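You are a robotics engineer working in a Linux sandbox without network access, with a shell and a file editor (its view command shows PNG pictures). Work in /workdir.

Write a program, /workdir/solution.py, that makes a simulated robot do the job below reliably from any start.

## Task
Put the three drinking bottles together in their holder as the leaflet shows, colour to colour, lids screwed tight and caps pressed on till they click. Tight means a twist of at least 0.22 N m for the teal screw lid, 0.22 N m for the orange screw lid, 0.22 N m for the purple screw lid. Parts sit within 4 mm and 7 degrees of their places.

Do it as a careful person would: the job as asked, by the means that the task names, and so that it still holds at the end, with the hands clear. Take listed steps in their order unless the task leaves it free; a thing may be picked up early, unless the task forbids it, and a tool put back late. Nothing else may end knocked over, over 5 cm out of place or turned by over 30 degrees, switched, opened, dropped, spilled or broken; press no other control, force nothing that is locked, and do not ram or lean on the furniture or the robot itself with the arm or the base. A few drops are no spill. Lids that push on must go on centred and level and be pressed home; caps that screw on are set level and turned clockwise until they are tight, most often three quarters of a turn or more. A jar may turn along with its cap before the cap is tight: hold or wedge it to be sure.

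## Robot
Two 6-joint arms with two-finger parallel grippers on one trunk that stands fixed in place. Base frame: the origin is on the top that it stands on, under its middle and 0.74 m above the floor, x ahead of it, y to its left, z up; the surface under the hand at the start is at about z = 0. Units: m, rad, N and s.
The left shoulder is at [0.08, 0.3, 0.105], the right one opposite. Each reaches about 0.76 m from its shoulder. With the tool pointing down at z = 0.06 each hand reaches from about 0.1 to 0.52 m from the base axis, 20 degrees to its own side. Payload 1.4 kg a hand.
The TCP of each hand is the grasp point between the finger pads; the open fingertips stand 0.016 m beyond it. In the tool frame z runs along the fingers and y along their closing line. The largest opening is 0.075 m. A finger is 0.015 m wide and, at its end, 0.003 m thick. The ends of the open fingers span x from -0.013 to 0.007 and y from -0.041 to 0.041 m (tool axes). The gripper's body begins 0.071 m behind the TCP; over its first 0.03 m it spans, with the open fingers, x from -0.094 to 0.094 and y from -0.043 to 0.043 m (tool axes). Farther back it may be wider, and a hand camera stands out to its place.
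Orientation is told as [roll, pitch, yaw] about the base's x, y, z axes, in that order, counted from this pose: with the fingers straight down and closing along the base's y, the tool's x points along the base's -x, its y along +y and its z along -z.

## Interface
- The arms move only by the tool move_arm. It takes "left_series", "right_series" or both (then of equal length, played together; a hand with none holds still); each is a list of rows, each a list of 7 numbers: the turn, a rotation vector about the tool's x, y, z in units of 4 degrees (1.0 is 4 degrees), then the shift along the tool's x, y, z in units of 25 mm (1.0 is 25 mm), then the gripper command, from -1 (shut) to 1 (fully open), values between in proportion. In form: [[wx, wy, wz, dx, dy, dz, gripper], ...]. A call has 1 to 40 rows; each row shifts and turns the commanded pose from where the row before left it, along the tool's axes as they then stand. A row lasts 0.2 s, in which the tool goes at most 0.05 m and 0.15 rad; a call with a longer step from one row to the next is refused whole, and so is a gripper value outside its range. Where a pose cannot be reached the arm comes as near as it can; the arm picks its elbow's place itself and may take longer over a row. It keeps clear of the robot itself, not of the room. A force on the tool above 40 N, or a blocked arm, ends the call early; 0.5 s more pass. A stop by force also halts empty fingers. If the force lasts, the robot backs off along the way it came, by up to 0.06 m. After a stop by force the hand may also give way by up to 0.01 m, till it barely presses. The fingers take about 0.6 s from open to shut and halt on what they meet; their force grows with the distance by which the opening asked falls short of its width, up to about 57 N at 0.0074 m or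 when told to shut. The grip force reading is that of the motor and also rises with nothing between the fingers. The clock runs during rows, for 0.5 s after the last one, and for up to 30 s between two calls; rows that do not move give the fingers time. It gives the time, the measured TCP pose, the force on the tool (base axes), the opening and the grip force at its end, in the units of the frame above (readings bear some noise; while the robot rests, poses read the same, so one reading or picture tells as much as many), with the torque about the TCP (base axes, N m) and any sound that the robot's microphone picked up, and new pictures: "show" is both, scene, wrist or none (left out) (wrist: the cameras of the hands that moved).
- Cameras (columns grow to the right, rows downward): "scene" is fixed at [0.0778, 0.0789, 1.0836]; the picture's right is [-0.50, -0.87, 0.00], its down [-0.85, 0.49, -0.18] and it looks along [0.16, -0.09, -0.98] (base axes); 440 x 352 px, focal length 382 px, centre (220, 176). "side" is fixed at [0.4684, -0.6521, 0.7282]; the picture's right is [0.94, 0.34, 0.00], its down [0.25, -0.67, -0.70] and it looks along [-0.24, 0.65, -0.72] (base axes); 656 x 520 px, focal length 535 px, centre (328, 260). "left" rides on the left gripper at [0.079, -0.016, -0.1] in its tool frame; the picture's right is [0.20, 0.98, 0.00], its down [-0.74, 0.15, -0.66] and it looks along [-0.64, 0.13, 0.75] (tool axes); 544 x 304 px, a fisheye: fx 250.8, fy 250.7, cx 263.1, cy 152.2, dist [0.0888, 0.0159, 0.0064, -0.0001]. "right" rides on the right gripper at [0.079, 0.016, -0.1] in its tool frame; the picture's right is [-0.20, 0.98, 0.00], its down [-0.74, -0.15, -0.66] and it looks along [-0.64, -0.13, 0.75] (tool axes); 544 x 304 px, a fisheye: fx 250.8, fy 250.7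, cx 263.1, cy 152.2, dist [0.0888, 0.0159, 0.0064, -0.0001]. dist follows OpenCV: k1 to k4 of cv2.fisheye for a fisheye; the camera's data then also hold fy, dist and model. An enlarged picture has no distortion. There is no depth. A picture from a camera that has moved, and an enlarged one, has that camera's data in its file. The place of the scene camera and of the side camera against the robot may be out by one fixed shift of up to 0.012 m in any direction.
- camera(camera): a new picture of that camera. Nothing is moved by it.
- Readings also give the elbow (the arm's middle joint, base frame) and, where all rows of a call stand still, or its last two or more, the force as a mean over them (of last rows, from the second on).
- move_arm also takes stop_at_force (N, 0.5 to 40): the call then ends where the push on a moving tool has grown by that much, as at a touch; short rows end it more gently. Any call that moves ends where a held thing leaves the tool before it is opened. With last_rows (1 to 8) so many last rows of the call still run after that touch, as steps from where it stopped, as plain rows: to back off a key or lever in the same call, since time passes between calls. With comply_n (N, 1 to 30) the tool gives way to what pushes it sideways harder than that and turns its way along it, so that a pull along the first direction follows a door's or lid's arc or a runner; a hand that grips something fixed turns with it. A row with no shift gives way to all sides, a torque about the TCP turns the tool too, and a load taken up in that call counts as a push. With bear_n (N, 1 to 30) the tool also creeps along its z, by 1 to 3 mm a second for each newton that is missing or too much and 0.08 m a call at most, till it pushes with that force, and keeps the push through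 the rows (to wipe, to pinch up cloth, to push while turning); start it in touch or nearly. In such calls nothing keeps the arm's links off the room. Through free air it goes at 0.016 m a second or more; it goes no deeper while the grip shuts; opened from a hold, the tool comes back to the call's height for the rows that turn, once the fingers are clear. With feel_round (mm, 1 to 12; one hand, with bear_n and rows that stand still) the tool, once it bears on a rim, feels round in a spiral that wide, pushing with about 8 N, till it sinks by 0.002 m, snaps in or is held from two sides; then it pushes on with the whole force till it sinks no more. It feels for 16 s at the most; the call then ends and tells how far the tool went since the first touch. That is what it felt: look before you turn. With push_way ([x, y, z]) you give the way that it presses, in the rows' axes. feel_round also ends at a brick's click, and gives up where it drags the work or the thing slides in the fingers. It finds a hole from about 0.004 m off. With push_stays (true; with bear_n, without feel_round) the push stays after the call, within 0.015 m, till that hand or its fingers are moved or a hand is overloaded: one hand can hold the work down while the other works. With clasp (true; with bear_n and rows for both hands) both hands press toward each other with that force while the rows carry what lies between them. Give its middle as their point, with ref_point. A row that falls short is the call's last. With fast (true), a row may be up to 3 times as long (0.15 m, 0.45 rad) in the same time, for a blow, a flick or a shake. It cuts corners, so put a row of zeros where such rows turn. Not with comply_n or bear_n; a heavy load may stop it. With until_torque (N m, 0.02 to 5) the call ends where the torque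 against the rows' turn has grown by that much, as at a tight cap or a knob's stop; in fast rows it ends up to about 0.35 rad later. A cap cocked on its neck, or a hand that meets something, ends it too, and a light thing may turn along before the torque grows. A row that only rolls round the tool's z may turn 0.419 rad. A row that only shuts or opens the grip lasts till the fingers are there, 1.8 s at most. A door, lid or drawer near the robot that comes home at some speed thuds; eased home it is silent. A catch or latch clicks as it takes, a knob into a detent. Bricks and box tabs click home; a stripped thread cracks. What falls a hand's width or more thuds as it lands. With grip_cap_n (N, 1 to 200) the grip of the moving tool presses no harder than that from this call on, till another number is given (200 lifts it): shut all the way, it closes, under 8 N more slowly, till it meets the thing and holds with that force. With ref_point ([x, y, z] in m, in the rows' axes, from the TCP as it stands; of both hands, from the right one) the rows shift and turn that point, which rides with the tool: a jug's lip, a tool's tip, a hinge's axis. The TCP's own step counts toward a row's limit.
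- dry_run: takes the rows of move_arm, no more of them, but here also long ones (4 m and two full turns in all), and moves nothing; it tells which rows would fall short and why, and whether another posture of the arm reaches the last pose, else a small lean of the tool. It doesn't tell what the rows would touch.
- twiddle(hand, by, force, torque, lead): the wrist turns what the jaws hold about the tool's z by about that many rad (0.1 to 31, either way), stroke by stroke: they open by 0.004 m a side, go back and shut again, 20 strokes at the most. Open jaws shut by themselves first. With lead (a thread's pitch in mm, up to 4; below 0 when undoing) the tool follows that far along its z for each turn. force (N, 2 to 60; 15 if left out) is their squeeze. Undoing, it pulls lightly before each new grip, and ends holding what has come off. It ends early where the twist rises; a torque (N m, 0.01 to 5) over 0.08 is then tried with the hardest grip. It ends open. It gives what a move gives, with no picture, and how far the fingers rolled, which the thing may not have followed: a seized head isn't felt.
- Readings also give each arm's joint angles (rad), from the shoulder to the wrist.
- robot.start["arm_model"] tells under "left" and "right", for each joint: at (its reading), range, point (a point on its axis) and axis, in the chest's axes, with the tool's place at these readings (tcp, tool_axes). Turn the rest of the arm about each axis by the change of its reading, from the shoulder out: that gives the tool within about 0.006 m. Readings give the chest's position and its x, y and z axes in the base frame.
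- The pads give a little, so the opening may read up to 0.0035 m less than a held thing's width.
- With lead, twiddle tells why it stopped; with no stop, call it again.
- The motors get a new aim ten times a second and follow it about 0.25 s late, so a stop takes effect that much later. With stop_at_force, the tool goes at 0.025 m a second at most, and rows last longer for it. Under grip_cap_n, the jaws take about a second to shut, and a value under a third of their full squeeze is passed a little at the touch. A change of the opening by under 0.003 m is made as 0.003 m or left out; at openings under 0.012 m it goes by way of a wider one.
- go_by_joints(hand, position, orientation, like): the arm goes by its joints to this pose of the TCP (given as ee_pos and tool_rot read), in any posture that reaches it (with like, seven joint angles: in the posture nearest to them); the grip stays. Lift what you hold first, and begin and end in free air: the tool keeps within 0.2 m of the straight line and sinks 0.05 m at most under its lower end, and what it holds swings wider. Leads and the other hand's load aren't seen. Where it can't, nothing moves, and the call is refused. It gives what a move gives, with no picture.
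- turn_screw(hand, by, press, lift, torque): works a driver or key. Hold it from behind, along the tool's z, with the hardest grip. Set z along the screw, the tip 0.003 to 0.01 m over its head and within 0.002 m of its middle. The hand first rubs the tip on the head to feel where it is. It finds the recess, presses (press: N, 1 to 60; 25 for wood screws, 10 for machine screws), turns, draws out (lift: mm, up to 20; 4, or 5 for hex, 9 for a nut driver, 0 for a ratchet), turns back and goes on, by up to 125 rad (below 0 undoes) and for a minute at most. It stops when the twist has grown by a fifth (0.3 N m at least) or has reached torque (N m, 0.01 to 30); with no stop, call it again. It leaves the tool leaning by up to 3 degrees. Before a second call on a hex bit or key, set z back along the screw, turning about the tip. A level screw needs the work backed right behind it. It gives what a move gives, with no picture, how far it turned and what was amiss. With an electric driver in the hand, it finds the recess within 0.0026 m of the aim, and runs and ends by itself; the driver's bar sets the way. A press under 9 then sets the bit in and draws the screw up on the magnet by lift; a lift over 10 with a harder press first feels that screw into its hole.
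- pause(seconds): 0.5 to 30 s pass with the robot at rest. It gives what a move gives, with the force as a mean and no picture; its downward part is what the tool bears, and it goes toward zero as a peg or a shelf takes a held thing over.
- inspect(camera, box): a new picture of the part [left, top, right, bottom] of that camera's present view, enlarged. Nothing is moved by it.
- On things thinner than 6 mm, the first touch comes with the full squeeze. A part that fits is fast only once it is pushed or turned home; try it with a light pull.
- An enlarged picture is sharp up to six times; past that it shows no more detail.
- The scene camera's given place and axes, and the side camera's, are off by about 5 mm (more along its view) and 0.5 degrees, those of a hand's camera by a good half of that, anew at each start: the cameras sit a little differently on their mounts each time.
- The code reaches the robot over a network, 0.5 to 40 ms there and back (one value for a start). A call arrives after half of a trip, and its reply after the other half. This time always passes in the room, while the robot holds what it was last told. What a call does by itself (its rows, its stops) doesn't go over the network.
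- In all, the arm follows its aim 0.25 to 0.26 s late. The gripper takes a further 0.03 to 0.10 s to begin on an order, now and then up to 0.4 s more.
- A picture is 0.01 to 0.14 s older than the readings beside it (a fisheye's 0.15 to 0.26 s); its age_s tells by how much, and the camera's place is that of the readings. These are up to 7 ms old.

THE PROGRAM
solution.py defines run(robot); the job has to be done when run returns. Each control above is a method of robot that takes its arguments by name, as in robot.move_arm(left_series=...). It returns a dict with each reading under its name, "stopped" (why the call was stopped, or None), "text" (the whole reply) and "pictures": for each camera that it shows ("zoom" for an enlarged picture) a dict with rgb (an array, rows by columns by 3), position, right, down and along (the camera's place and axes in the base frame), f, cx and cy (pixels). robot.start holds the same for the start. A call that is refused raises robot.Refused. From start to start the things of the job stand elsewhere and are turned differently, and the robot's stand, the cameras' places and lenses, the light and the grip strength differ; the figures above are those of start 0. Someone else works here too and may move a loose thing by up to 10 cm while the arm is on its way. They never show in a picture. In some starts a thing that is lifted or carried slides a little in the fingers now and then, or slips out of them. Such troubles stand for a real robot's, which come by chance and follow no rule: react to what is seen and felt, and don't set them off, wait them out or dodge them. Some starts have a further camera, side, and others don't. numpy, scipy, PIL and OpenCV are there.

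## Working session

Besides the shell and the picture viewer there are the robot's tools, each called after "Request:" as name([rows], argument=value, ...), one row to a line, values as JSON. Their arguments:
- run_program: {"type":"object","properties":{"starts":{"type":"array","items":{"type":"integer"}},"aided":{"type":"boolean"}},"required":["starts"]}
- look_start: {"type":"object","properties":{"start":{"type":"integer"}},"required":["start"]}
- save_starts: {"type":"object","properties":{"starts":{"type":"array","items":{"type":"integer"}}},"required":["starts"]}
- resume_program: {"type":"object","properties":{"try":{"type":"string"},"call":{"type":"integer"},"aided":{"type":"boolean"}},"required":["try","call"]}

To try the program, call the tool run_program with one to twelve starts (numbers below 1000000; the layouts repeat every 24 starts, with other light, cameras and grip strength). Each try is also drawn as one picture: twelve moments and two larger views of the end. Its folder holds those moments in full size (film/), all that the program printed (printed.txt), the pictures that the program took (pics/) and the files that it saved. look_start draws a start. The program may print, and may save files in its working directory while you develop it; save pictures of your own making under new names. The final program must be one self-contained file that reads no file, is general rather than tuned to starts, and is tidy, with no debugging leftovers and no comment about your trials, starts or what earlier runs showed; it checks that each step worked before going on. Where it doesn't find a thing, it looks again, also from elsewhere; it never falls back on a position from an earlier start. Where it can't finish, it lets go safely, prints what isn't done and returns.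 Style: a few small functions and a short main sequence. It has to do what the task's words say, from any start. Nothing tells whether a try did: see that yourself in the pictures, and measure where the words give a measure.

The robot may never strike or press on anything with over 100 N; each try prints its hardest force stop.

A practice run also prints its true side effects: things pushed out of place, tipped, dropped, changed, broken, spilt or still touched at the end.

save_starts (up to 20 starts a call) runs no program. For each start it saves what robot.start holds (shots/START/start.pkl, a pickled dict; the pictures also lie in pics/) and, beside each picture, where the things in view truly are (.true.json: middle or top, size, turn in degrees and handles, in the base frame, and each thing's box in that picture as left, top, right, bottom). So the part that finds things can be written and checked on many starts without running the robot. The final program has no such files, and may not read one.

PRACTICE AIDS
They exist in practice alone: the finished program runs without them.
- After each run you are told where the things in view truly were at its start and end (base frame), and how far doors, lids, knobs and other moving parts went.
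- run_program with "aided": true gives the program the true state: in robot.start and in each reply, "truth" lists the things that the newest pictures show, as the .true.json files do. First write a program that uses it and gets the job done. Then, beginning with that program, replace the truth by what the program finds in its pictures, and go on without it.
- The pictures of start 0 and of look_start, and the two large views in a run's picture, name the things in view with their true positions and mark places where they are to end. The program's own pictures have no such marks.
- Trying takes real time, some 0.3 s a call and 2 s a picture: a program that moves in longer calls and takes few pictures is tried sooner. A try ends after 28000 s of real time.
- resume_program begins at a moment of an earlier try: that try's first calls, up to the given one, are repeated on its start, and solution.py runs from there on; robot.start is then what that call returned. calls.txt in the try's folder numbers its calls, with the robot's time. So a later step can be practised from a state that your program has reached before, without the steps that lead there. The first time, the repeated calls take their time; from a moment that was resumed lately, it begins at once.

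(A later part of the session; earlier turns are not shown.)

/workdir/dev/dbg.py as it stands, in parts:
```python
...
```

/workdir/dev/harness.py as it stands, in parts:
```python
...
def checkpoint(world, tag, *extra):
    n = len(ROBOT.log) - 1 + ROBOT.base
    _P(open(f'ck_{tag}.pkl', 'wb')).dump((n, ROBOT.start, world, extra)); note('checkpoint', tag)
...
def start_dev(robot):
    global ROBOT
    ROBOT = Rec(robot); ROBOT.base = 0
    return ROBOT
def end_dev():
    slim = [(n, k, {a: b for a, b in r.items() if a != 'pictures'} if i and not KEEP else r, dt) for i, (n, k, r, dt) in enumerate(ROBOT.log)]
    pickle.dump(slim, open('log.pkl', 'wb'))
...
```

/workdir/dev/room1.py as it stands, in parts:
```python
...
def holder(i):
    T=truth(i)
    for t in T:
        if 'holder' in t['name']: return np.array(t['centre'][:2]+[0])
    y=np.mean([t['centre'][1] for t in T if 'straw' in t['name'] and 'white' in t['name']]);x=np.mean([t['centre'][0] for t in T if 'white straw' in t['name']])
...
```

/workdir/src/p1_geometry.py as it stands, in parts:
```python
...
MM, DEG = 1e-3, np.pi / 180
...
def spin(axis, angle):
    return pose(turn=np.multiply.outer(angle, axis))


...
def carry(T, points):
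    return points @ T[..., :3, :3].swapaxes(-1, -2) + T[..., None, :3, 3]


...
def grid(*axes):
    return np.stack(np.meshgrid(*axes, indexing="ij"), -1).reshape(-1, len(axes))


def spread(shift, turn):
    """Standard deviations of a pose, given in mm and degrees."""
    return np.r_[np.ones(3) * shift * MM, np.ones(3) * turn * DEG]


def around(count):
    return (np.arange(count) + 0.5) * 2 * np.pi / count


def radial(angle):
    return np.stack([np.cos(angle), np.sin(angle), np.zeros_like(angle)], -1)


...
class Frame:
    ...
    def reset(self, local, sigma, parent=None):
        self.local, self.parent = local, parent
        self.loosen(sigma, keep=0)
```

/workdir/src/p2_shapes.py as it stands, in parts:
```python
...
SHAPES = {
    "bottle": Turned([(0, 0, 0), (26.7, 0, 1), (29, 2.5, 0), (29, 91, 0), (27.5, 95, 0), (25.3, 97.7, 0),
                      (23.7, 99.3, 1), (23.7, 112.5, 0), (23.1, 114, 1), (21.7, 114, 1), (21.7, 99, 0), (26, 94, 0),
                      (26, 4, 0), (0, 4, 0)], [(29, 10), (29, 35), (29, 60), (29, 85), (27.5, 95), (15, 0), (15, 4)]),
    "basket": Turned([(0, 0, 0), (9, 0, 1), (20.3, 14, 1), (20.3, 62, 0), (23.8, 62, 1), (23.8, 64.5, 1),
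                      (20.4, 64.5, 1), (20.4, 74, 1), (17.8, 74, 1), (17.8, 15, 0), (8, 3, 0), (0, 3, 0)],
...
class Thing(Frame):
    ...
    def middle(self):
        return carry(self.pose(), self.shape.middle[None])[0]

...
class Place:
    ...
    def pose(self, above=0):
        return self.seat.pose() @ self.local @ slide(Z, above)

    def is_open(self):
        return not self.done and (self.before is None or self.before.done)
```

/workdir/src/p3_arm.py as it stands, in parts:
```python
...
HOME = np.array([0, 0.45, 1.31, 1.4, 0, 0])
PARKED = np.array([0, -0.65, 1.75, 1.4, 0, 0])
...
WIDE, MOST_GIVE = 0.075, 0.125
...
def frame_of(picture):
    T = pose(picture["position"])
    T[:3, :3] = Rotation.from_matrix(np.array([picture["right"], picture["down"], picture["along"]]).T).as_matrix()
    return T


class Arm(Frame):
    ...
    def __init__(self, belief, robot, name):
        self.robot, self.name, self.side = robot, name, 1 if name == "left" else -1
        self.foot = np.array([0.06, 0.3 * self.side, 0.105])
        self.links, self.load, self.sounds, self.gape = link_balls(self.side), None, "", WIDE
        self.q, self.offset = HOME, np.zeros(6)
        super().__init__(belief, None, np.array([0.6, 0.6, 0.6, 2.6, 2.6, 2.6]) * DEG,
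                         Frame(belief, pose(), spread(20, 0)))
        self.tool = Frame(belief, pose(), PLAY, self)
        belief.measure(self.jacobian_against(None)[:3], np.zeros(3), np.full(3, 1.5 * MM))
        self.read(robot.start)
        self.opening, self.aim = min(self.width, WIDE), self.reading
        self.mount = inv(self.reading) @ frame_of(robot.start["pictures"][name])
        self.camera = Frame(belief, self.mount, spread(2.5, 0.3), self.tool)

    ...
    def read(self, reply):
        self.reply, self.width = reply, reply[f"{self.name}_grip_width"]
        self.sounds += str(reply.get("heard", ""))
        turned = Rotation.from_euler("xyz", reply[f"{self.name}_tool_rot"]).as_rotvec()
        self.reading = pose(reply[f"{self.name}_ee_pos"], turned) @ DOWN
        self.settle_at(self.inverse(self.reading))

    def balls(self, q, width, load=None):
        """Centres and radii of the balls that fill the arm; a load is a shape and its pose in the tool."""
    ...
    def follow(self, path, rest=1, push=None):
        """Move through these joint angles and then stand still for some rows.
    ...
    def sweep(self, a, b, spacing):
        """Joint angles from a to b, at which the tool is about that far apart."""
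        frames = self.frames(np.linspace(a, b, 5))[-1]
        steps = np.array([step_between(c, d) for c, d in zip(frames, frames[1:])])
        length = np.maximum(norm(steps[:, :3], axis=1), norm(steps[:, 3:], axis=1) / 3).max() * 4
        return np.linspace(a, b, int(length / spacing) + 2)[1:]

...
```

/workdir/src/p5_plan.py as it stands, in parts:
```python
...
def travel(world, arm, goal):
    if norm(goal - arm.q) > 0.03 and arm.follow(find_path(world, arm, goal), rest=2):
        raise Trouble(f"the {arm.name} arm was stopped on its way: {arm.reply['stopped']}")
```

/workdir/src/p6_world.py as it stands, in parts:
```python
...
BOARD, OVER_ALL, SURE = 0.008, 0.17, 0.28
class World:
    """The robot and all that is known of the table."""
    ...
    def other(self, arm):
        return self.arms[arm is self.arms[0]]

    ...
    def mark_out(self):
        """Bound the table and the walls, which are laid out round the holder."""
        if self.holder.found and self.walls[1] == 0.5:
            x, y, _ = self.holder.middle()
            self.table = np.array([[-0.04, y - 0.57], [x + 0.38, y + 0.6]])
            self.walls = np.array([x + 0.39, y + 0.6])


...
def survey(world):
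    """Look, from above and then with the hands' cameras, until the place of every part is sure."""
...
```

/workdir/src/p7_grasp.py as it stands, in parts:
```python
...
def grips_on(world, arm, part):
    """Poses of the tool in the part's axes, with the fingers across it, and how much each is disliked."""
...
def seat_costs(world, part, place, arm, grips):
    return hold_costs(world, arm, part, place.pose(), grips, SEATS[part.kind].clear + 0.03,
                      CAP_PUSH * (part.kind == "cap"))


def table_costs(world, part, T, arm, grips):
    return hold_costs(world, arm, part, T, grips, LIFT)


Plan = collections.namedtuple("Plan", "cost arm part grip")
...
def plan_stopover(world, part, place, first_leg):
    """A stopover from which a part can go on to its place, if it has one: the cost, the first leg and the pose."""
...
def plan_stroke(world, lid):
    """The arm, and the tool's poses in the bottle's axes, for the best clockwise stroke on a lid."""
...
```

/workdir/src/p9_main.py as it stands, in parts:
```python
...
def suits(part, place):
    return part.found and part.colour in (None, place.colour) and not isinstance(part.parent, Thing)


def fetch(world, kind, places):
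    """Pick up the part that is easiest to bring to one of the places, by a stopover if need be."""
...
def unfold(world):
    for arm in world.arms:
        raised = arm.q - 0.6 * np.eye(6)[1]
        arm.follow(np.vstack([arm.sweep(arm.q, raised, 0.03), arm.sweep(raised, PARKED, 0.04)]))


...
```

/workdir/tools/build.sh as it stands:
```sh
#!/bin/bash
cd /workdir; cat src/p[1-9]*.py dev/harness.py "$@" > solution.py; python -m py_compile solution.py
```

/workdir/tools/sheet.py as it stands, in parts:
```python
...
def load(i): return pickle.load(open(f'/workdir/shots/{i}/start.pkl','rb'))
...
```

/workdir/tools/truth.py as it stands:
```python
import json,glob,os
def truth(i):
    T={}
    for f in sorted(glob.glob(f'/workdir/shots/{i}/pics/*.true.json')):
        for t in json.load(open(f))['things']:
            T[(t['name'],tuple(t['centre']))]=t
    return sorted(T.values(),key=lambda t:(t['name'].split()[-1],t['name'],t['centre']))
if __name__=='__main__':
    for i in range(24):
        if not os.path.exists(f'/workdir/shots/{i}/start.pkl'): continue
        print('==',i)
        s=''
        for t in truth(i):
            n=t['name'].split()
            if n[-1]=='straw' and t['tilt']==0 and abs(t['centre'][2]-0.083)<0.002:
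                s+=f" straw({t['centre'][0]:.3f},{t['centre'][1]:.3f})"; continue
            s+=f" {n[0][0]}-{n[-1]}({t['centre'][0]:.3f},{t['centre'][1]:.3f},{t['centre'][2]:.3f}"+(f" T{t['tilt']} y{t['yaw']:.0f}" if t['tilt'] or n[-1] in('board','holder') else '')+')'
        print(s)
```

```bash
cd /workdir && cat dev/room1.py dev/dbg.py dev/t_find.py; python tools/truth.py | head -30 | cut -c1-900; python - <<'EOF'
import sys; sys.path[:0]=['/workdir/tools']
from truth import truth
for t in truth(4): print(t)
EOF
```

```text
from fit0 import *
import sys; sys.path.insert(0,'../tools')
from truth import truth
from cal1 import camfit
def holder(i):
    T=truth(i)
    for t in T:
        if 'holder' in t['name']: return np.array(t['centre'][:2]+[0])
    y=np.mean([t['centre'][1] for t in T if 'straw' in t['name'] and 'white' in t['name']]);x=np.mean([t['centre'][0] for t in T if 'white straw' in t['name']])
    return np.array([.34 if x>.43 else .29,round((y+.29-.008)/.05)*.05+.008,0])
def views(i):
    s=pickle.load(open(f'/workdir/shots/{i}/start.pkl','rb'));T=truth(i)
    objs=[(SH[t['name'].split()[-1]],np.array(t['centre'])-UP*t['size'][2]/2) for t in T if t.get('tilt',1)==0 and t['name'].split()[-1] in SH]
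    out=[]
    for c in('scene','side'):
        v=View(s['pictures'][c]);out.append(v)
    return out
def hit(v,uv,z): d=v.ray(np.array(uv,float));return v.p+d*(z-v.p[2])/d[2]
if __name__=='__main__':
    v,_=views(9);H=holder(9);print(H)
    a,b=hit(v,(163,104),0),hit(v,(294,104),0);print(a-H,b-H)
    for z in(.2,.22,.24,.26): print(z,hit(v,(148,16),z)-H,hit(v,(312,16),z)-H)
    print('wall',hit(v,(30,44),0)-H,hit(v,(390,49),0)-H,'front',hit(v,(390,289),0),hit(v,(20,287),0),'pole',hit(v,(241,277),.03))
    def box(x0,x1,y0,y1,z0,z1):
        c=np.array([[x,y,z] for x in(x0,x1) for y in(y0,y1) for z in(z0,z1)])
        return [(c[i],c[j]) for i in range(8) for j in range(i) if bin(i^j).count('1')==1]
    ims=[]
    for i,k in((21,1),(7,0),(19,0),(16,1),(5,1),(4,0),(2,1),(13,1),(6,0)):
        v=views(i)[k];H=holder(i);sc=1.48 if k==0 else 1
        im=cv2.resize(v.rgb[:,:,::-1],None,fx=sc,fy=sc)
        c=np.array([[.205,.212,0],[.205,-.212,0],[.37,-.212,.23],[.37,.212,.23]])
        L=[(c[j],c[j-1]) for j in range(4)]+box(-.052,.052,-.135,.135,0,.034)+[(np.array([.405,.67,0]),np.array([.405,-.55,0])),(np.array([.405,.67,0]),np.array([-.4,.67,0])),(np.array([.2,.67,.55]),np.array([.2,-.55,.55]))]
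        L=[(a+H,b+H) for a,b in L]+[(np.array([0,0,.05]),np.array([-.2,0,.6]))]
        for a,b in L: cv2.polylines(im,[((v.px(np.linspace(a,b,8))+.5)*sc).astype(np.int32)],False,(0,255,0),1,cv2.LINE_AA)
        cv2.putText(im,str(i),(5,25),0,.8,(0,255,255),2)
        ims.append(cv2.copyMakeBorder(im,0,522-im.shape[0],0,660-im.shape[1],0))
    cv2.imwrite('../view/a.png',np.vstack([np.hstack(ims[k:k+3]) for k in(0,3,6)]))
import numpy as np,cv2
def short(t): return (t.colour[0] if t.colour else '')+{'bottle':'B','basket':'K','lid':'L','straw':'S','cap':'C','cup':'U','holder':'H','leaflet':'F','sleeve':'V'}[t.kind]
def nearest(t,T):
    c=[np.array(x['centre']) for x in T if x['name'].split()[-1]==t.kind and (not t.colour or x['name'].startswith(t.colour))]
    return min(((t.middle()-x)*1000 for x in c),key=np.linalg.norm) if c else None
def report(w,T):
    s=''
    for t in w.things:
        f=getattr(t,'fit',None)
        if not t.found: s+=f' {short(t)}:--';continue
        e=nearest(t,T)
        if f or e is not None and np.linalg.norm(e)>15: s+=f' {short(t)}:'+(f'{f.quality*100:.0f}' if f else '')+('' if e is None else f'/{np.linalg.norm(e):.0f}')
    return s
def overlay(v,sc=1,things=None):
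    im=cv2.resize(v.rgb[:,:,::-1],None,fx=sc,fy=sc,interpolation=cv2.INTER_CUBIC)
    for t in things or v.world.things:
        if not t.found: continue
        P,u,n,g,seen=v.outline(t,t.pose(),max(.001,5/sc*v.pixel_size(t.middle())))
        for p in u[seen]: cv2.circle(im,tuple(((p+.5)*sc*16-8).astype(int)),13,(0,0,255) if t.colour!='orange' else (255,0,0),-1,cv2.LINE_AA,4)
        if seen.any(): cv2.putText(im,short(t),tuple((u[seen].min(0)*sc).astype(int)),0,.45,(0,255,255),1)
    return im
import sys,pickle,time,glob;sys.path[:0]=['/workdir/dev','/workdir/tools']
import numpy as np,cv2
np.set_printoptions(precision=3,suppress=True,linewidth=200)
exec(''.join(open(f).read() for f in sorted(glob.glob('/workdir/src/p[1-6]*.py'))))
from truth import truth
from dbg import *
class Replay:
    def __init__(s,L): s.L=L;s.start=L[0][2];s.i=0
    def nxt(s,**k): s.i+=1;return s.L[s.i][2]
    inspect=camera=nxt
for run in sys.argv[1:]:
    L=pickle.load(open(f'/workdir/runs/{run}/log.pkl','rb'));R=Replay(L);w=World(R);T=truth(int(run.split('start')[1])%24);n=0
    while R.i+1<len(L):
        name,k,r,_=L[R.i+1]
        if name=='move_arm':
            R.i+=1
            for a in w.arms:a.read(r)
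            continue
        t0=time.time()
        v=w.overview() if name=='inspect' else w.view_from(w.arms[k['camera']=='right'])
        for t in w.things:t.fit=None
        w.take_in(v,upset=False);print(run,n,k.get('camera'),'%.1fs'%(time.time()-t0),report(w,T))
        cv2.imwrite(f'/workdir/view/f_{run}_{n}.png',overlay(v,1 if name=='inspect' else 2));n+=1
== 0
 w-basket(0.220,0.459,0.037) w-basket(0.242,0.305,0.045) w-basket(0.499,0.399,0.045) g-board(0.368,0.298,0.025 T0 y-90) o-bottle(0.166,0.126,0.029 T90 y93) p-bottle(0.494,0.091,0.029 T90 y176) t-bottle(0.395,0.193,0.065) o-cap(0.210,-0.200,0.022 T13 y-46) p-cap(0.172,-0.287,0.018) t-cap(0.251,-0.355,0.026) o-lid(0.364,-0.197,0.026) p-lid(0.373,-0.282,0.026) t-lid(0.354,-0.354,0.026) straw(0.460,-0.358) straw(0.460,-0.282) straw(0.460,-0.206)
== 1
 w-basket(0.189,0.395,0.037) w-basket(0.279,0.337,0.045) w-basket(0.285,0.609,0.037) g-board(0.368,-0.132,0.027 T0 y-90) o-bottle(0.428,0.372,0.065) p-bottle(0.488,0.559,0.065) t-bottle(0.590,0.396,0.029 T90 y-97) o-cap(0.241,-0.137,0.026) p-cap(0.255,-0.055,0.026) t-cap(0.288,-0.264,0.022 T14 y-107) o-lid(0.405,-0.048,0.026) p-lid(0.373,-0.132,0.026) t-lid(0.373,-0.208,0.026) straw(0.460,-0.208) straw(0.460,-0.132) straw(0.460,-0.056)
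== 2
 w-basket(0.248,0.235,0.045) w-basket(0.275,0.514,0.037) w-basket(0.306,0.348,0.045) g-board(0.369,-0.229,0.027 T0 y-89) o-bottle(0.525,0.138,0.029 T90 y174) p-bottle(0.424,0.454,0.065) t-bottle(0.383,0.354,0.065) o-cap(0.235,-0.211,0.026) p-cap(0.283,-0.154,0.026) t-cap(0.222,-0.337,0.022 T15 y103) o-lid(0.520,-0.288,0.024 T12 y161) p-lid(0.363,-0.165,0.026) t-lid(0.320,-0.268,0.026) straw(0.460,-0.228) straw(0.460,-0.151) w-straw(0.461,-0.302,0.083 T2 y-91)
== 3
 w-basket(0.234,0.280,0.045) w-basket(0.234,0.398,0.045) w-basket(0.357,0.363,0.045) g-board(0.368,0.298,0.025 T0 y-90) o-bottle(0.390,0.200,0.065) p-bottle(0.477,0.289,0.065) t-bottle(0.591,0.435,0.029 T90 y90) o-cap(0.259,-0.209,0.026) p-cap(0.292,-0.349,0.026) t-cap(0.152,-0.433,0.018) o-lid(0.385,-0.205,0.026) p-lid(0.385,-0.281,0.026) t-lid(0.400,-0.390,0.026) straw(0.472,-0.281) straw(0.472,-0.205) straw(0.473,-0.357)
== 4
 w-basket(0.173,0.428,0.037) w-basket(0.248,0.398,0.045) w-basket(0.255,0.214,0.021 T86 y1) g-board(0.365,-0.184,0.027 T0 y-89) o-bottle(0.477,0.291,0.065) p-bottle(0.398,0.502,0.065) t-bottle(0.581,0.463,0.029 T90 y-93) o-cap(0.214,-0.177,0.023 T17 y117) p-cap(0.294,-0.122,0.026) t-cap(0.245,-0.260,0.026) o-lid(0.368,-0.081,0.026) p-lid(0.518,-0.224,0.023 T12 y120) t-lid(0.358,-0.283,0.026) straw(0.456,-0.107) straw(0.457,-0.183) w-straw(0.460,-0.259,0.083 T2 y-92)
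== 5
 w-basket(0.182,0.268,0.037) w-basket(0.306,0.298,0.045) w-basket(0.375,0.198,0.045) g-board(0.368,0.298,0.025 T0 y-90) o-bottle(0.480,0.191,0.065) p-bottle(0.436,0.393,0.065) t-bottle(0.428,0.298,0.065) o-cap(0.225,-0.410,0.022 T13 y86) p-cap(0.296,-0.278,0.026) t-cap(0.288,-0.390,0.026) o-lid(0.373,-0.208,0.026) p-lid(0.376,-0.284,0.026) t-lid(0.378,-0.360,0.026) straw(0.460,-0.205) straw(0.463,-0.281) straw(0.465,-0.357)
== 6
 w-basket(0.191,0.180,0.037) w-basket(0.261,0.268,0.045) w-basket(0.351,0.118,0.045) g-board(0.368,0.198,0.025 T0 y-90) o-bottle(0.481,0.101,0.065) p-bottle(0.384,0.296,0.065) t-bottle(0.499,0.262,0.065) o-cap(0.155,-0.515,0.018) p-cap(0.245,-0.439,0.026) t-cap(0.166,-0.381,0.018) o-lid(0.246,-0.273,0.024 T14 y-161) p-lid(0.373,-0.382,0.026) t-lid(0.373,-0.458,0.026) straw(0.460,-0.458) straw(0.460,-0.382) straw(0.460,-0.306)
== 7
 w-basket(0.193,0.589,0.045) w-basket(0.197,0.296,0.021 T86 y-178) w-basket(0.265,0.630,0.037) o-bottle(0.465,0.300,0.029 T90 y-177) p-bottle(0.357,0.598,0.065) t-bottle(0.368,0.458,0.065) o-cap(0.229,-0.078,0.026) p-cap(0.181,-0.025,0.026) t-cap(0.178,-0.212,0.022 T13 y-66) w-holder(0.290,0.208,0.017 T0 y-90) o-lid(0.339,0.015,0.026) p-lid(0.343,-0.079,0.026) t-lid(0.467,-0.126,0.024 T12 y15) straw(0.401,0.007) straw(0.405,-0.069) straw(0.409,-0.145)
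== 8
 w-basket(0.157,0.141,0.022 T86 y99) w-basket(0.188,0.423,0.037) w-basket(0.294,0.455,0.037) g-board(0.368,-0.282,0.027 T0 y-90) o-bottle(0.381,0.209,0.065) p-bottle(0.453,0.406,0.065) t-bottle(0.474,0.299,0.065) o-cap(0.259,-0.318,0.026) p-cap(0.161,-0.231,0.018) t-cap(0.177,-0.314,0.018) o-lid(0.411,-0.213,0.026) p-lid(0.373,-0.282,0.026) t-lid(0.386,-0.385,0.026) straw(0.459,-0.282) straw(0.460,-0.358) straw(0.460,-0.206)
== 9
 w-basket(0.166,0.374,0.037) w-basket(0.226,0.561,0.037) w-basket(0.356,0.449,0.045) g-board(0.368,-0.182,0.027 T0 y-90) o-bottle(0.428,0.322,0.065) p-bottle(0.435,0.493,0.065) t-bottle(0.496,0.413,0.065) o-cap(0.294,-0.141,0.026) p-cap(0.223,-0.289,0.023 T16 y-93) t-cap(0.278,-0.219,0.026) o-lid(0.398,-0.092,0.026) p-lid(0.373,-0.182,0.026) t-lid(0.344,-0.290,0.026) w-straw(0.460,-0.260,0.083 T2 y-90) straw(0.460,-0.182) straw(0.460,-0.106)
== 10
 w-basket(0.170,0.515,0.037) w-basket(0.256,0.453,0.045) w-basket(0.345,0.348,0.045) o-bottle(0.448,0.246,0.029 T90 y-1) p-bottle(0.252,0.346,0.065) t-bottle(0.592,0.399,0.029 T90 y78) o-cap(0.279,-0.181,0.026) p-cap(0.276,-0.108,0.026) t-cap(0.144,-0.164,0.018) w-holder(0.340,0.158,0.017 T0 y-90) o-lid(0.381,-0.062,0.026) p-lid(0.385,-0.138,0.026) t-lid(0.307,-0.031,0.026) straw(0.468,-0.058) straw(0.472,-0.134) straw(0.475,-0.210)
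== 11
 w-basket(0.219,0.510,0.037) w-basket(0.242,0.388,0.045) w-basket(0.358,0.350,0.045) g-board(0.378,-0.162,0.027 T0 y-92) o-bottle(0.475,0.311,0.065) p-bottle(0.587,0.345,0.028 T90 y83) t-bottle(0.372,0.493,0.065) o-cap(0.157,-0.212,0.018) p-cap(0.159,-0.110,0.018) t-cap(0.198,-0.281,0.018) o-lid(0.395,-0.276,0.026) p-lid(0.383,-0.162,0.026) t-lid(0.320,-0.246,0.026) straw(0.467,-0.241) straw(0.470,-0.165) straw(0.472,-0.089)
== 12
 w-basket(0.175,0.176,0.037) w-basket(0.262,0.285,0.045) w-basket(0.505,0.276,0.045) g-board(0.368,0.198,0.025 T0 y-90) o-bottle(0.483,0.124,0.065) p-bottle(0.381,0.297,0.065) t-bottle(0.428,0.198,0.065) o-cap(0.149,-0.440,0.018) p-cap(0.232,-0.361,0.024 T23 y-122) t-cap(0.292,-0.457,0.026) o-lid(0.327,-0.300,0.026) p-lid(0.362,-0.386,0.026) t-lid(0.484,-0.255,0.023 T12 y-99) straw(0.469,-0.460) straw(0.470,-0.384) straw(0.472,-0.308)
== 13
 w-basket(0.227,0.266,0.037) w-basket(0.230,0.439,0.045) w-basket(0.234,0.358,0.045) g-board(0.373,-0.191,0.027 T0 y-87) o-bottle(0.452,0.291,0.065) p-bottle(0.584,0.405,0.029 T90 y-98) t-bottle(0.419,0.403,0.065) o-cap(0.248,-0.281,0.026) p-cap(0.156,-0.107,0.018) t-cap(0.298,-0.123,0.026) o-lid(0.397,-0.107,0.026) p-lid(0.378,-0.191,0.026) t-lid(0.381,-0.267,0.026) straw(0.461,-0.111) straw(0.465,-0.187) straw(0.468,-0.263)
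== 14
 w-basket(0.182,0.509,0.037) w-basket(0.247,0.388,0.045) w-basket(0.436,0.301,0.045) g-board(0.368,-0.182,0.027 T0 y-90) o-bottle(0.501,0.507,0.065) p-bottle(0.463,0.587,0.028 T91 y-105) t-bottle(0.428,0.398,0.065) o-cap(0.147,-0.140,0.018) p-cap(0.272,-0.231,0.026) t-cap(0.129,-0.228,0.018) o-lid(0.373,-0.092,0.026) p-lid(0.344,-0.207,0.026) t-lid(0.375,-0.307,0.024 T14 y140) straw(0.459,-0.258) straw(0.460,-0.182) straw(0.460,-0.106)
{'name': 'white fruit basket', 'centre': [0.173, 0.428, 0.037], 'size': [0.046, 0.046, 0.074], 'yaw': -155.0, 'tilt': 0, 'foot_top_z': [0.0, 0.074], 'box': [139, 223, 164, 261]}
{'name': 'white fruit basket', 'centre': [0.248, 0.398, 0.045], 'size': [0.046, 0.046, 0.074], 'yaw': 88.0, 'tilt': 0, 'foot_top_z': [0.008, 0.082], 'box': [178, 214, 202, 252]}
{'name': 'white fruit basket', 'centre': [0.255, 0.214, 0.021], 'size': [0.046, 0.046, 0.074], 'yaw': 1.0, 'tilt': 86, 'foot_top_z': [-0.013, 0.056], 'box': [226, 273, 262, 306]}
{'name': 'grey straw board', 'centre': [0.365, -0.184, 0.027], 'size': [0.23, 0.276, 0.053], 'yaw': -89.0, 'tilt': 0, 'foot_top_z': [0.0, 0.053], 'box': [317, 344, 531, 482]}
{'name': 'orange drinking bottle', 'centre': [0.477, 0.291, 0.065], 'size': [0.058, 0.058, 0.114], 'yaw': -101.0, 'tilt': 0, 'foot_top_z': [0.008, 0.122], 'box': [296, 184, 324, 242]}
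{'name': 'purple drinking bottle', 'centre': [0.398, 0.502, 0.065], 'size': [0.058, 0.058, 0.114], 'yaw': -95.0, 'tilt': 0, 'foot_top_z': [0.008, 0.122], 'box': [212, 155, 241, 210]}
{'name': 'teal drinking bottle', 'centre': [0.581, 0.463, 0.029], 'size': [0.058, 0.058, 0.114], 'yaw': -93.0, 'tilt': 90, 'foot_top_z': [-0.01, 0.068], 'box': [277, 162, 329, 197]}
{'name': 'orange dust cap', 'centre': [0.214, -0.177, 0.023], 'size': [0.038, 0.038, 0.036], 'yaw': 117.0, 'tilt': 17, 'foot_top_z': [-0.002, 0.048]}
{'name': 'purple dust cap', 'centre': [0.294, -0.122, 0.026], 'size': [0.038, 0.038, 0.036], 'yaw': -127.0, 'tilt': 0, 'foot_top_z': [0.008, 0.044]}
{'name': 'teal dust cap', 'centre': [0.245, -0.26, 0.026], 'size': [0.038, 0.038, 0.036], 'yaw': -167.0, 'tilt': 0, 'foot_top_z': [0.008, 0.044], 'box': [388, 432, 415, 467]}
{'name': 'orange screw lid', 'centre': [0.368, -0.081, 0.026], 'size': [0.055, 0.055, 0.036], 'yaw': -14.0, 'tilt': 0, 'foot_top_z': [0.008, 0.044]}
{'name': 'purple screw lid', 'centre': [0.518, -0.224, 0.023], 'size': [0.055, 0.055, 0.036], 'yaw': 120.0, 'tilt': 12, 'foot_top_z': [-0.002, 0.049], 'box': [486, 343, 522, 377]}
{'name': 'teal screw lid', 'centre': [0.358, -0.283, 0.026], 'size': [0.055, 0.055, 0.036], 'yaw': 164.0, 'tilt': 0, 'foot_top_z': [0.008, 0.044], 'box': [445, 405, 484, 445]}
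{'name': 'white straw', 'centre': [0.456, -0.107, 0.083], 'size': [0.014, 0.014, 0.15], 'yaw': -89.0, 'tilt': 0, 'foot_top_z': [0.008, 0.158]}
{'name': 'white straw', 'centre': [0.457, -0.183, 0.083], 'size': [0.014, 0.014, 0.15], 'yaw': -89.0, 'tilt': 0, 'foot_top_z': [0.008, 0.158], 'box': [463, 298, 477, 349]}
{'name': 'white straw', 'centre': [0.46, -0.259, 0.083], 'size': [0.014, 0.014, 0.15], 'yaw': -92.0, 'tilt': 2, 'foot_top_z': [0.008, 0.158], 'box': [497, 340, 508, 376]}Exception ignored on flushing sys.stdout:
BrokenPipeError: [Errno 32] Broken pipe
```

```bash
cd /workdir && export OMP_NUM_THREADS=1 OPENBLAS_NUM_THREADS=1 && cat > dev/t_plan.py <<'EOF'
import sys, pickle, glob, time, os
sys.path[:0] = ['/workdir/dev', '/workdir/tools']
exec(''.join(open(f).read() for f in sorted(glob.glob('/workdir/src/p[1-9]*.py'))))
from truth import truth
from dbg import short
np.set_printoptions(precision=2, suppress=True, linewidth=200)
def note(*a): pass
def make(i, seed=0):
    rng = np.random.default_rng(seed + i)
    class R: start = pickle.load(open(f'/workdir/shots/{i}/start.pkl', 'rb'))
    w = World(R); T = truth(i)
    for a in w.arms: a.q = PARKED
    H = next((np.array(t['centre'][:2] + [0]) for t in T if 'holder' in t['name']), None)
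    st = np.array([t['centre'] for t in T if t['name'] == 'white straw']).mean(0)
    if H is None: H = np.array([.34 if st[0] > .43 else .29, round((st[1] + .29 - .008) / .05) * .05 + .008, 0])
    w.holder.reset(pose(H), spread(1, 1)); w.holder.found = True; w.mark_out()
    w.leaflet.reset(pose(H + [.2875, 0, .125]) @ spin(Y, -59.5 * DEG), spread(1, 1)); w.leaflet.found = True
    for t in T:
        kind = t['name'].split()[-1]
        if kind not in w.parts: continue
        p = next(p for p in w.parts[kind] if not p.found and (not p.colour or t['name'].startswith(p.colour)))
        yaw = rng.uniform(0, 7)
        p.reset(pose(t['centre']) @ spin(Z, yaw) @ spin(Y, t['tilt'] * DEG) @ pose(-p.shape.middle), spread(1, 1)); p.found = True
    xs, ys = (np.arange(a, b, 0.01) for a, b in zip(*w.table)); cells = grid(xs, ys, [0])
    plain = np.ones(len(cells), bool)
    for c, h in ((H + [.028, .29, 0], (.115, .14)), (H + [.028, -.29, 0], (.115, .14)), (H, (.055, .14))):
        plain &= (np.abs(cells - c)[:, :2] > h).any(1)
    plain &= (cells[:, 0] > 0.02) & ~((np.abs(np.abs(cells[:, 1]) - 0.3) < 0.06) & (cells[:, 0] < 0.27))
    room = cv2.distanceTransform(np.pad(plain.reshape(len(xs), -1), 1).astype(np.uint8), cv2.DIST_L2, 5)
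    w.bare = cells, 0.01 * room[1:-1, 1:-1].ravel(); w.floor = BOARD
    return w
def pick(world, arm, part, grip):
    arm.load = part; part.reset(inv(grip), spread(0, 0), arm.tool)
if __name__ == '__main__':
  for i in map(int, sys.argv[1:]):
    if not os.path.exists(f'/workdir/shots/{i}/start.pkl'): continue
    w = make(i); out = f'{i} H{w.holder.middle()[:2]}'; t0 = time.time()
    for kind, places in w.places.items():
        for n in range(7):
            op = [p for p in places if p.is_open()]
            if not op: break
            try: arm = fetch(w, kind, op)
            except Trouble as e:
                out += f' **{kind} {e}'
                for p in op: p.done = True
                break
            part = arm.load
            costs, place = min([(seat_costs(w, part, pl, arm, inv(part.local)[None]), pl) for pl in op if suits(part, pl)], key=lambda c: c[0].min())
            tilt = np.degrees(np.arctan2(inv(part.local)[0, 2] ** 2 + inv(part.local)[1, 2] ** 2, -inv(part.local)[2, 2]))
            if np.isfinite(costs.min()):
                out += f' {short(part)}{arm.name[0]}{costs.min():.1f}'
                part.reset(place.local, spread(0, 0), place.seat); place.done = True; arm.load = None
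                if kind == 'straw': part.shape = SHAPES['straw']
                if kind == 'lid':
                    try: a, s = plan_stroke(w, part); out += f'[{a.name[0]}{len(s)}]'
                    except Trouble: out += '[**]'
            else:
                g = inv(part.local)[None]
                c, _, T = plan_stopover(w, part, place, lambda T: Plan(table_costs(w, part, T, arm, g).min(), arm, part, g))
                if T is None: out += ' **nostop'; place.done = True; part.lose = 1; arm.load = None; part.found = False; continue
                out += f' ({short(part)}{arm.name[0]} via {T[:2, 3]} z{T[2, 2]:.0f} {c:.1f})'
                part.reset(T, spread(0, 0)); arm.load = None
    print(out, f'{time.time() - t0:.0f}s', flush=True)
EOF
(python dev/t_plan.py 0 1 2 3 4 5 6 7 8 9 10 11 > /tmp/a.txt 2>&1 & timeout 560 python dev/t_plan.py 12 13 14 15 16 17 18 19 20 21 23 > /tmp/b.txt 2>&1; wait); cat /tmp/a.txt /tmp/b.txt
```

```text
Still running in the background as job /tmp/bash_jobs.1000/72a59803626e (pid 4030).
```

```bash
cat /tmp/a.txt /tmp/b.txt
```

```text
0 H[0.34 0.01] tBl0.0 oBl0.5 (pBl via [0.09 0.05] z0 3.8) pBr0.0 Kl0.3 Kl0.3 Kl0.3 oLr0.0[l12] pLr0.0[r16] tLr0.0[l17] Sr0.2 Sr0.2 Sr0.3 oCr0.3 tCr0.7 pCr1.1 34s
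1 H[0.34 0.16] oBl0.0 pBl0.1 **bottle no way to bring a bottle to its place Kl0.3 Kl0.3 Kl0.4 pLl0.0[l16] oLl0.0[l17] (tLr via [0.11 0.13] z1 2.2) tLl0.1[**] Sr0.2 Sl0.3 Sl0.8 oCl0.3 pCl0.3 (tCr via [0.11 0.13] z1 2.7) tCl0.8 198s
2 H[0.34 0.06] pBl0.0 tBl0.0 (oBl via [ 0.11 -0.06] z0 4.5) oBl0.5 Kl0.3 Kl0.3 Kl0.3 pLl0.0[r15] tLr0.0[l16] (oLr via [ 0.2  -0.04] z1 0.3) oLl0.0[l16] Sr0.2 Sr0.3 Sr0.3 pCr0.3 oCr0.4 tCr0.9 70s
3 H[0.34 0.01] oBl0.0 pBl0.0 tBl0.3 Kl0.3 Kl0.3 Kl0.3 tLr0.0[l17] oLr0.0[l12] pLr0.0[r16] Sr0.2 Sr0.2 Sr0.3 pCr0.3 oCr0.3 tCr0.7 23s
4 H[0.34 0.11] oBl0.0 pBl0.0 tBl0.3 Kl0.3 Kl0.3 **basket no way to bring a basket to its place oLr0.0[l17] tLr0.0[l16] pLr0.0[l12] Sr0.2 Sl0.2 Sl0.3 pCl0.3 oCl0.6 (tCr via [0.23 0.09] z1 0.5) tCl0.2 128s
5 H[0.34 0.01] tBl0.0 pBl0.0 oBl0.0 Kl0.3 Kl0.3 (Kl via [0.22 0.06] z1 0.3) Kr0.3 oLr0.0[l12] tLr0.0[l17] pLr0.0[r16] Sr0.2 Sr0.2 Sr0.3 pCr0.3 oCr0.3 tCr0.7 42s
6 H[ 0.34 -0.09] oBl0.0 tBl0.0 pBl0.0 Kr0.3 Kr0.2 Kl0.3 tLr0.0[r12] pLr0.0[r18] oLr0.0[r17] Sr0.2 Sr0.3 Sr0.3 pCr0.2 oCr0.3 (tCr via [ 0.23 -0.06] z1 0.9) tCr0.3 45s
12 H[ 0.34 -0.09] tBl0.0 oBl0.0 pBl0.0 Kl0.3 Kr0.3 Kl0.3 oLr0.0[r17] pLr0.0[r18] tLr0.0[r12] Sr0.2 Sr0.3 Sr0.3 pCr0.2 tCr0.3 oCr0.3 24s
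13 H[0.34 0.11] tBl0.0 oBl0.0 (pBl via [0.51 0.25] z0 4.4) pBl0.4 Kl0.3 Kl0.3 Kl0.3 oLr0.0[l17] pLl0.1[l12] tLr0.0[l16] Sr0.2 Sl0.2 Sr0.3 tCl0.2 pCl0.3 oCr0.7 35s
14 H[0.34 0.11] tBl0.0 oBl0.1 pBl0.3 Kl0.3 Kl0.3 Kl0.3 pLr0.0[l12] oLr0.0[l17] tLr0.1[l16] Sr0.2 Sr0.3 Sr0.3 oCl0.3 pCr0.4 tCl0.9 25s
15 H[ 0.34 -0.09] oBl0.0 tBl0.0 pBl0.0 Kl0.3 Kr0.3 (Kl via [0.2  0.07] z1 0.6) Kr0.3 tLr0.0[r12] oLr0.0[r17] pLr0.0[r18] Sr0.2 Sr0.3 Sr0.3 oCr0.3 pCr0.2 **cap no way to bring a cap to its place 295s
16 H[0.34 0.21] oBl0.0 tBl0.1 pBl0.3 Kl0.3 Kl0.3 (Kl via [0.13 0.11] z0 3.5) Kl0.4 pLr0.0[l16] oLr0.0[l16] tLl0.1[l16] Sr0.2 Sr0.3 Sl0.3 tCl0.2 oCl0.2 pCl0.3 30s
17 H[ 0.34 -0.09] tBl0.0 oBl0.0 pBl0.0 Kl0.3 Kr0.2 Kl0.3 tLr0.0[r12] pLr0.0[r18] oLr0.0[r17] Sr0.2 Sr0.3 Sr0.3 pCr0.2 oCr0.3 tCr0.3 23s
18 H[0.34 0.06] oBl0.0 tBl0.0 (pBl via [ 0.14 -0.02] z0 3.2) pBr0.1 Kl0.3 Kl0.3 Kl0.3 pLr0.0[r15] tLr0.0[l16] oLr0.0[l16] Sr0.2 Sl0.3 Sr0.3 pCr0.3 oCr0.4 tCl0.8 36s
```

```bash
cd /workdir && kill -- -$(cat /tmp/bash_jobs.1000/72a59803626e/pid); export OMP_NUM_THREADS=1 OPENBLAS_NUM_THREADS=1; python - <<'EOF'
s=open('dev/t_plan.py').read()
s=s.replace('''        yaw = rng.uniform(0, 7)
''','''        yaw = rng.uniform(0, 7)
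        if t['tilt'] > 5:
            errs = np.zeros(72); ys = around(72)
            for cam in ('scene', 'side'):
                for tt in json.load(open(f'/workdir/shots/{i}/pics/000_{cam}.true.json'))['things']:
                    if tt['centre'] == t['centre'] and 'box' in tt:
                        pic = R.start['pictures'][cam]; F = inv(frame_of(pic))
                        pts = np.vstack([r * radial(around(24)) + h * Z for r, h in p.shape.corners])
                        P = carry(F @ pose(t['centre']) @ spin(Z, ys) @ spin(Y, t['tilt'] * DEG) @ pose(-p.shape.middle), pts)
                        uv = P[..., :2] / P[..., 2:] * pic['f']; sz = uv.max(1) - uv.min(1)
                        errs += ((sz - (np.array(tt['box'][2:]) - tt['box'][:2])) ** 2).sum(1)
            if errs.any(): yaw = ys[errs.argmin()] + np.pi * seed
            if t['tilt'] > 45: print('   ', i, t['name'], t['centre'], t['yaw'], 'axis yaw', round(yaw / DEG) % 360, errs.min().round(1))
''').replace('import sys, pickle','import json, sys, pickle')
open('dev/t_plan.py','w').write(s)
EOF
cat > dev/t_reach.py <<'EOF'
from t_plan import *
for i in range(24):
    if not os.path.exists(f'/workdir/shots/{i}/start.pkl'): continue
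    w = make(i); out = ''
    for kind, parts in w.parts.items():
        for p in parts:
            if not p.found: out += f' missing {short(p)}'; continue
            n = []
            for arm in w.arms:
                g, c = grips_on(w, arm, p); cs = table_costs(w, p, p.pose(), arm, g)
                n.append((int(np.isfinite(cs).sum()), round(float(cs.min()), 1)))
            if n[0][0] + n[1][0] < 25: out += f' {short(p)}{p.middle().round(3)}{n}'
    print(i, out, flush=True)
EOF
cd dev; timeout 550 python t_reach.py
```

```text
    0 orange drinking bottle [0.166, 0.126, 0.029] 93.0 axis yaw 198 749.2
    0 purple drinking bottle [0.494, 0.091, 0.029] 176.0 axis yaw 268 0.7
0 
    1 teal drinking bottle [0.59, 0.396, 0.029] -97.0 axis yaw 42 269.5
1  tB[0.59 0.4  0.03][(0, inf), (0, inf)]
    2 orange drinking bottle [0.525, 0.138, 0.029] 174.0 axis yaw 262 6.0
2  oB[0.53 0.14 0.03][(9, 2.7), (1, 2.8)] oL[ 0.52 -0.29  0.02][(0, inf), (16, 0.2)]
    3 teal drinking bottle [0.591, 0.435, 0.029] 90.0 axis yaw 2 4.2
3 
    4 white fruit basket [0.255, 0.214, 0.021] 1.0 axis yaw 272 1.5
    4 teal drinking bottle [0.581, 0.463, 0.029] -93.0 axis yaw 358 0.2
4  tB[0.58 0.46 0.03][(18, 0.1), (0, inf)] K[0.26 0.21 0.02][(0, inf), (0, inf)] pL[ 0.52 -0.22  0.02][(0, inf), (7, 0.3)]
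5 
6 
    7 white fruit basket [0.197, 0.296, 0.021] -178.0 axis yaw 358 155.6
    7 orange drinking bottle [0.465, 0.3, 0.029] -177.0 axis yaw 358 487.4
7  K[0.2  0.3  0.02][(0, inf), (0, inf)]
    8 white fruit basket [0.157, 0.141, 0.022] 99.0 axis yaw 192 0.1
8  K[0.16 0.14 0.02][(16, 0.1), (6, 0.2)]
9 
    10 orange drinking bottle [0.448, 0.246, 0.029] -1.0 axis yaw 88 0.2
    10 teal drinking bottle [0.592, 0.399, 0.029] 78.0 axis yaw 232 370.8
10  tB[0.59 0.4  0.03][(0, inf), (0, inf)]
    11 purple drinking bottle [0.587, 0.345, 0.028] 83.0 axis yaw 222 395.0
11  pB[0.59 0.34 0.03][(0, inf), (0, inf)]
12 
    13 purple drinking bottle [0.584, 0.405, 0.029] -98.0 axis yaw 358 34.3
13  pB[0.58 0.41 0.03][(0, inf), (0, inf)]
    14 purple drinking bottle [0.463, 0.587, 0.028] -105.0 axis yaw 72 7.0
14  pB[0.46 0.59 0.03][(13, 0.2), (0, inf)] tC[ 0.13 -0.23  0.02][(3, 1.3), (0, inf)]
    15 white fruit basket [0.582, 0.215, 0.021] -90.0 axis yaw 202 4.1
15  K[0.58 0.21 0.02][(0, inf), (0, inf)] tC[ 0.15 -0.32  0.02][(0, inf), (0, inf)]
    16 white fruit basket [0.595, 0.542, 0.021] -93.0 axis yaw 2 1.1
    16 purple drinking bottle [0.401, 0.69, 0.029] -4.0 axis yaw 268 1.8
16  pB[0.4  0.69 0.03][(5, 0.1), (0, inf)] K[0.59 0.54 0.02][(2, 0.5), (0, inf)]
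17  oL[ 0.52 -0.45  0.02][(0, inf), (0, inf)]
    18 purple drinking bottle [0.404, 0.552, 0.029] -171.0 axis yaw 92 12.3
18  pB[0.4  0.55 0.03][(24, 0.2), (0, inf)]
    19 white fruit basket [0.52, 0.386, 0.022] 51.0 axis yaw 328 2.8
    19 purple drinking bottle [0.403, 0.604, 0.029] 4.0 axis yaw 68 114.0
19  K[0.52 0.39 0.02][(2, 1.5), (0, inf)]
20 
    21 orange drinking bottle [0.595, 0.191, 0.029] 88.0 axis yaw 358 88.4
21  oB[0.59 0.19 0.03][(0, inf), (0, inf)]
23  pL[ 0.52 -0.31  0.02][(0, inf), (6, 0.8)]
```

```bash
cd /workdir && export OMP_NUM_THREADS=1 OPENBLAS_NUM_THREADS=1; python - <<'EOF'
import pickle
s=pickle.load(open('shots/5/start.pkl','rb'))
for j in s['arm_model']['left']['joints']: print(j)
EOF
grep -n PARKED src/*.py
```

```text
src/p3_arm.py:12:PARKED = np.array([0, -0.65, 1.75, 1.4, 0, 0])
src/p6_world.py:93:        travel(world, arm, PARKED)
src/p6_world.py:110:        balls = np.vstack([POSTS, np.c_[other.balls(PARKED, WIDE)]])
src/p9_main.py:89:        arm.follow(np.vstack([arm.sweep(arm.q, raised, 0.03), arm.sweep(raised, PARKED, 0.04)]))Traceback (most recent call last):
  File "<stdin>", line 3, in <module>
KeyError: 'joints'
```

View /workdir/shots/15/pics/000_side.png

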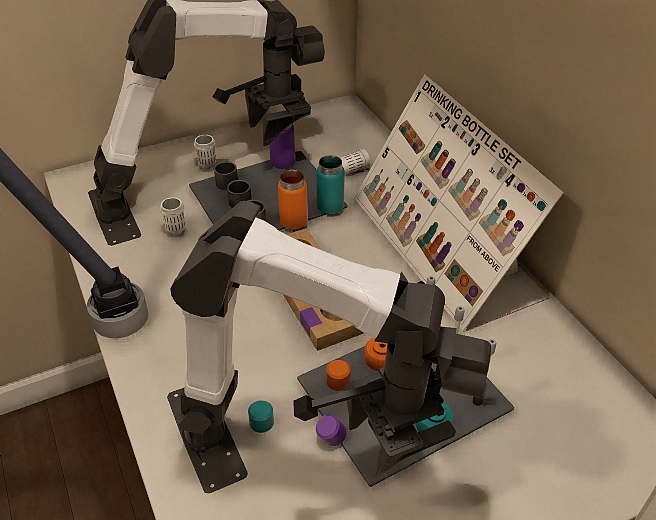

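```bash
cd /workdir && export OMP_NUM_THREADS=1 OPENBLAS_NUM_THREADS=1; python - <<'EOF'
import pickle
s=pickle.load(open('shots/5/start.pkl','rb'))
print(s['arm_model']['left'])
def sub(p, a, b):
    s = open(p).read(); assert s.count(a) == 1, (p, a, s.count(a)); open(p, 'w').write(s.replace(a, b))
sub('src/p3_arm.py', 'PARKED = np.array([0, -0.65, 1.75, 1.4, 0, 0])\n', '')
sub('src/p3_arm.py', '''        self.q, self.offset = HOME, np.zeros(6)
''', '''        self.q, self.offset, self.parked = HOME, np.zeros(6), np.array([1.3 * self.side, -0.65, 1.75, 1.4, 0, 0])
''')
sub('src/p6_world.py', 'travel(world, arm, PARKED)', 'travel(world, arm, arm.parked)')
sub('src/p6_world.py', 'other.balls(PARKED, WIDE)', 'other.balls(other.parked, WIDE)')
sub('src/p9_main.py', '''        raised = arm.q - 0.6 * np.eye(6)[1]
        arm.follow(np.vstack([arm.sweep(arm.q, raised, 0.03), arm.sweep(raised, PARKED, 0.04)]))
''', '''        stops = [arm.q, arm.q - 0.6 * np.eye(6)[1], arm.parked * [0, 1, 1, 1, 1, 1], arm.parked]
        arm.follow(np.vstack([arm.sweep(a, b, 0.04) for a, b in zip(stops, stops[1:])]))
''')
sub('dev/t_plan.py', 'a.q = PARKED', 'a.q = a.parked')
EOF
cat > dev/x10.py <<'EOF'
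from truth import truth
from dbg import nearest
def run(robot):
    robot = start_dev(robot)
    try:
        world = World(robot)
        unfold(world)
        survey(world)
        note([(short(t), round(t.trust, 2)) for t in world.things])
        checkpoint(world, 'survey')
    finally:
        end_dev()
EOF
tools/build.sh dev/x10.py
```

```text
{'at': [0.00593, 0.45012, 0.0, 1.3172, 1.39836, 1.56731, 0.00576], 'range': [[-2.58309, 3.01942], [-1.53589, 2.05949], [0.0, 0.0], [0.03491, 3.05433], [-1.53589, 1.53589], [0.03491, 3.10669], [-2.05949, 2.05949]], 'point': [[0.06, 0.3, -0.0409], [0.08, 0.2999, 0.0], [0.08, 0.2999, 0.0], [0.1949, 0.2992, 0.2377], [0.4469, 0.2977, 0.2487], [0.4846, 0.2975, 0.1738], [0.4442, 0.2976, 0.1395]], 'axis': [[0.0, 0.0, -1.0], [0.006, 1.0, 0.0], [0.0, 0.0, 0.0], [0.006, 1.0, 0.0], [0.006, 1.0, 0.0], [0.9997, -0.006, -0.0241], [0.0241, 0.0033, 0.9997]], 'slides': [False, False, False, False, False, False, False], 'tcp': [0.3971, 0.2972, 0.0096], 'tool_axes': [[-0.9997, 0.0001, 0.0241], [0.0001, 1.0, -0.0033], [-0.0241, -0.0033, -0.9997]]}
```

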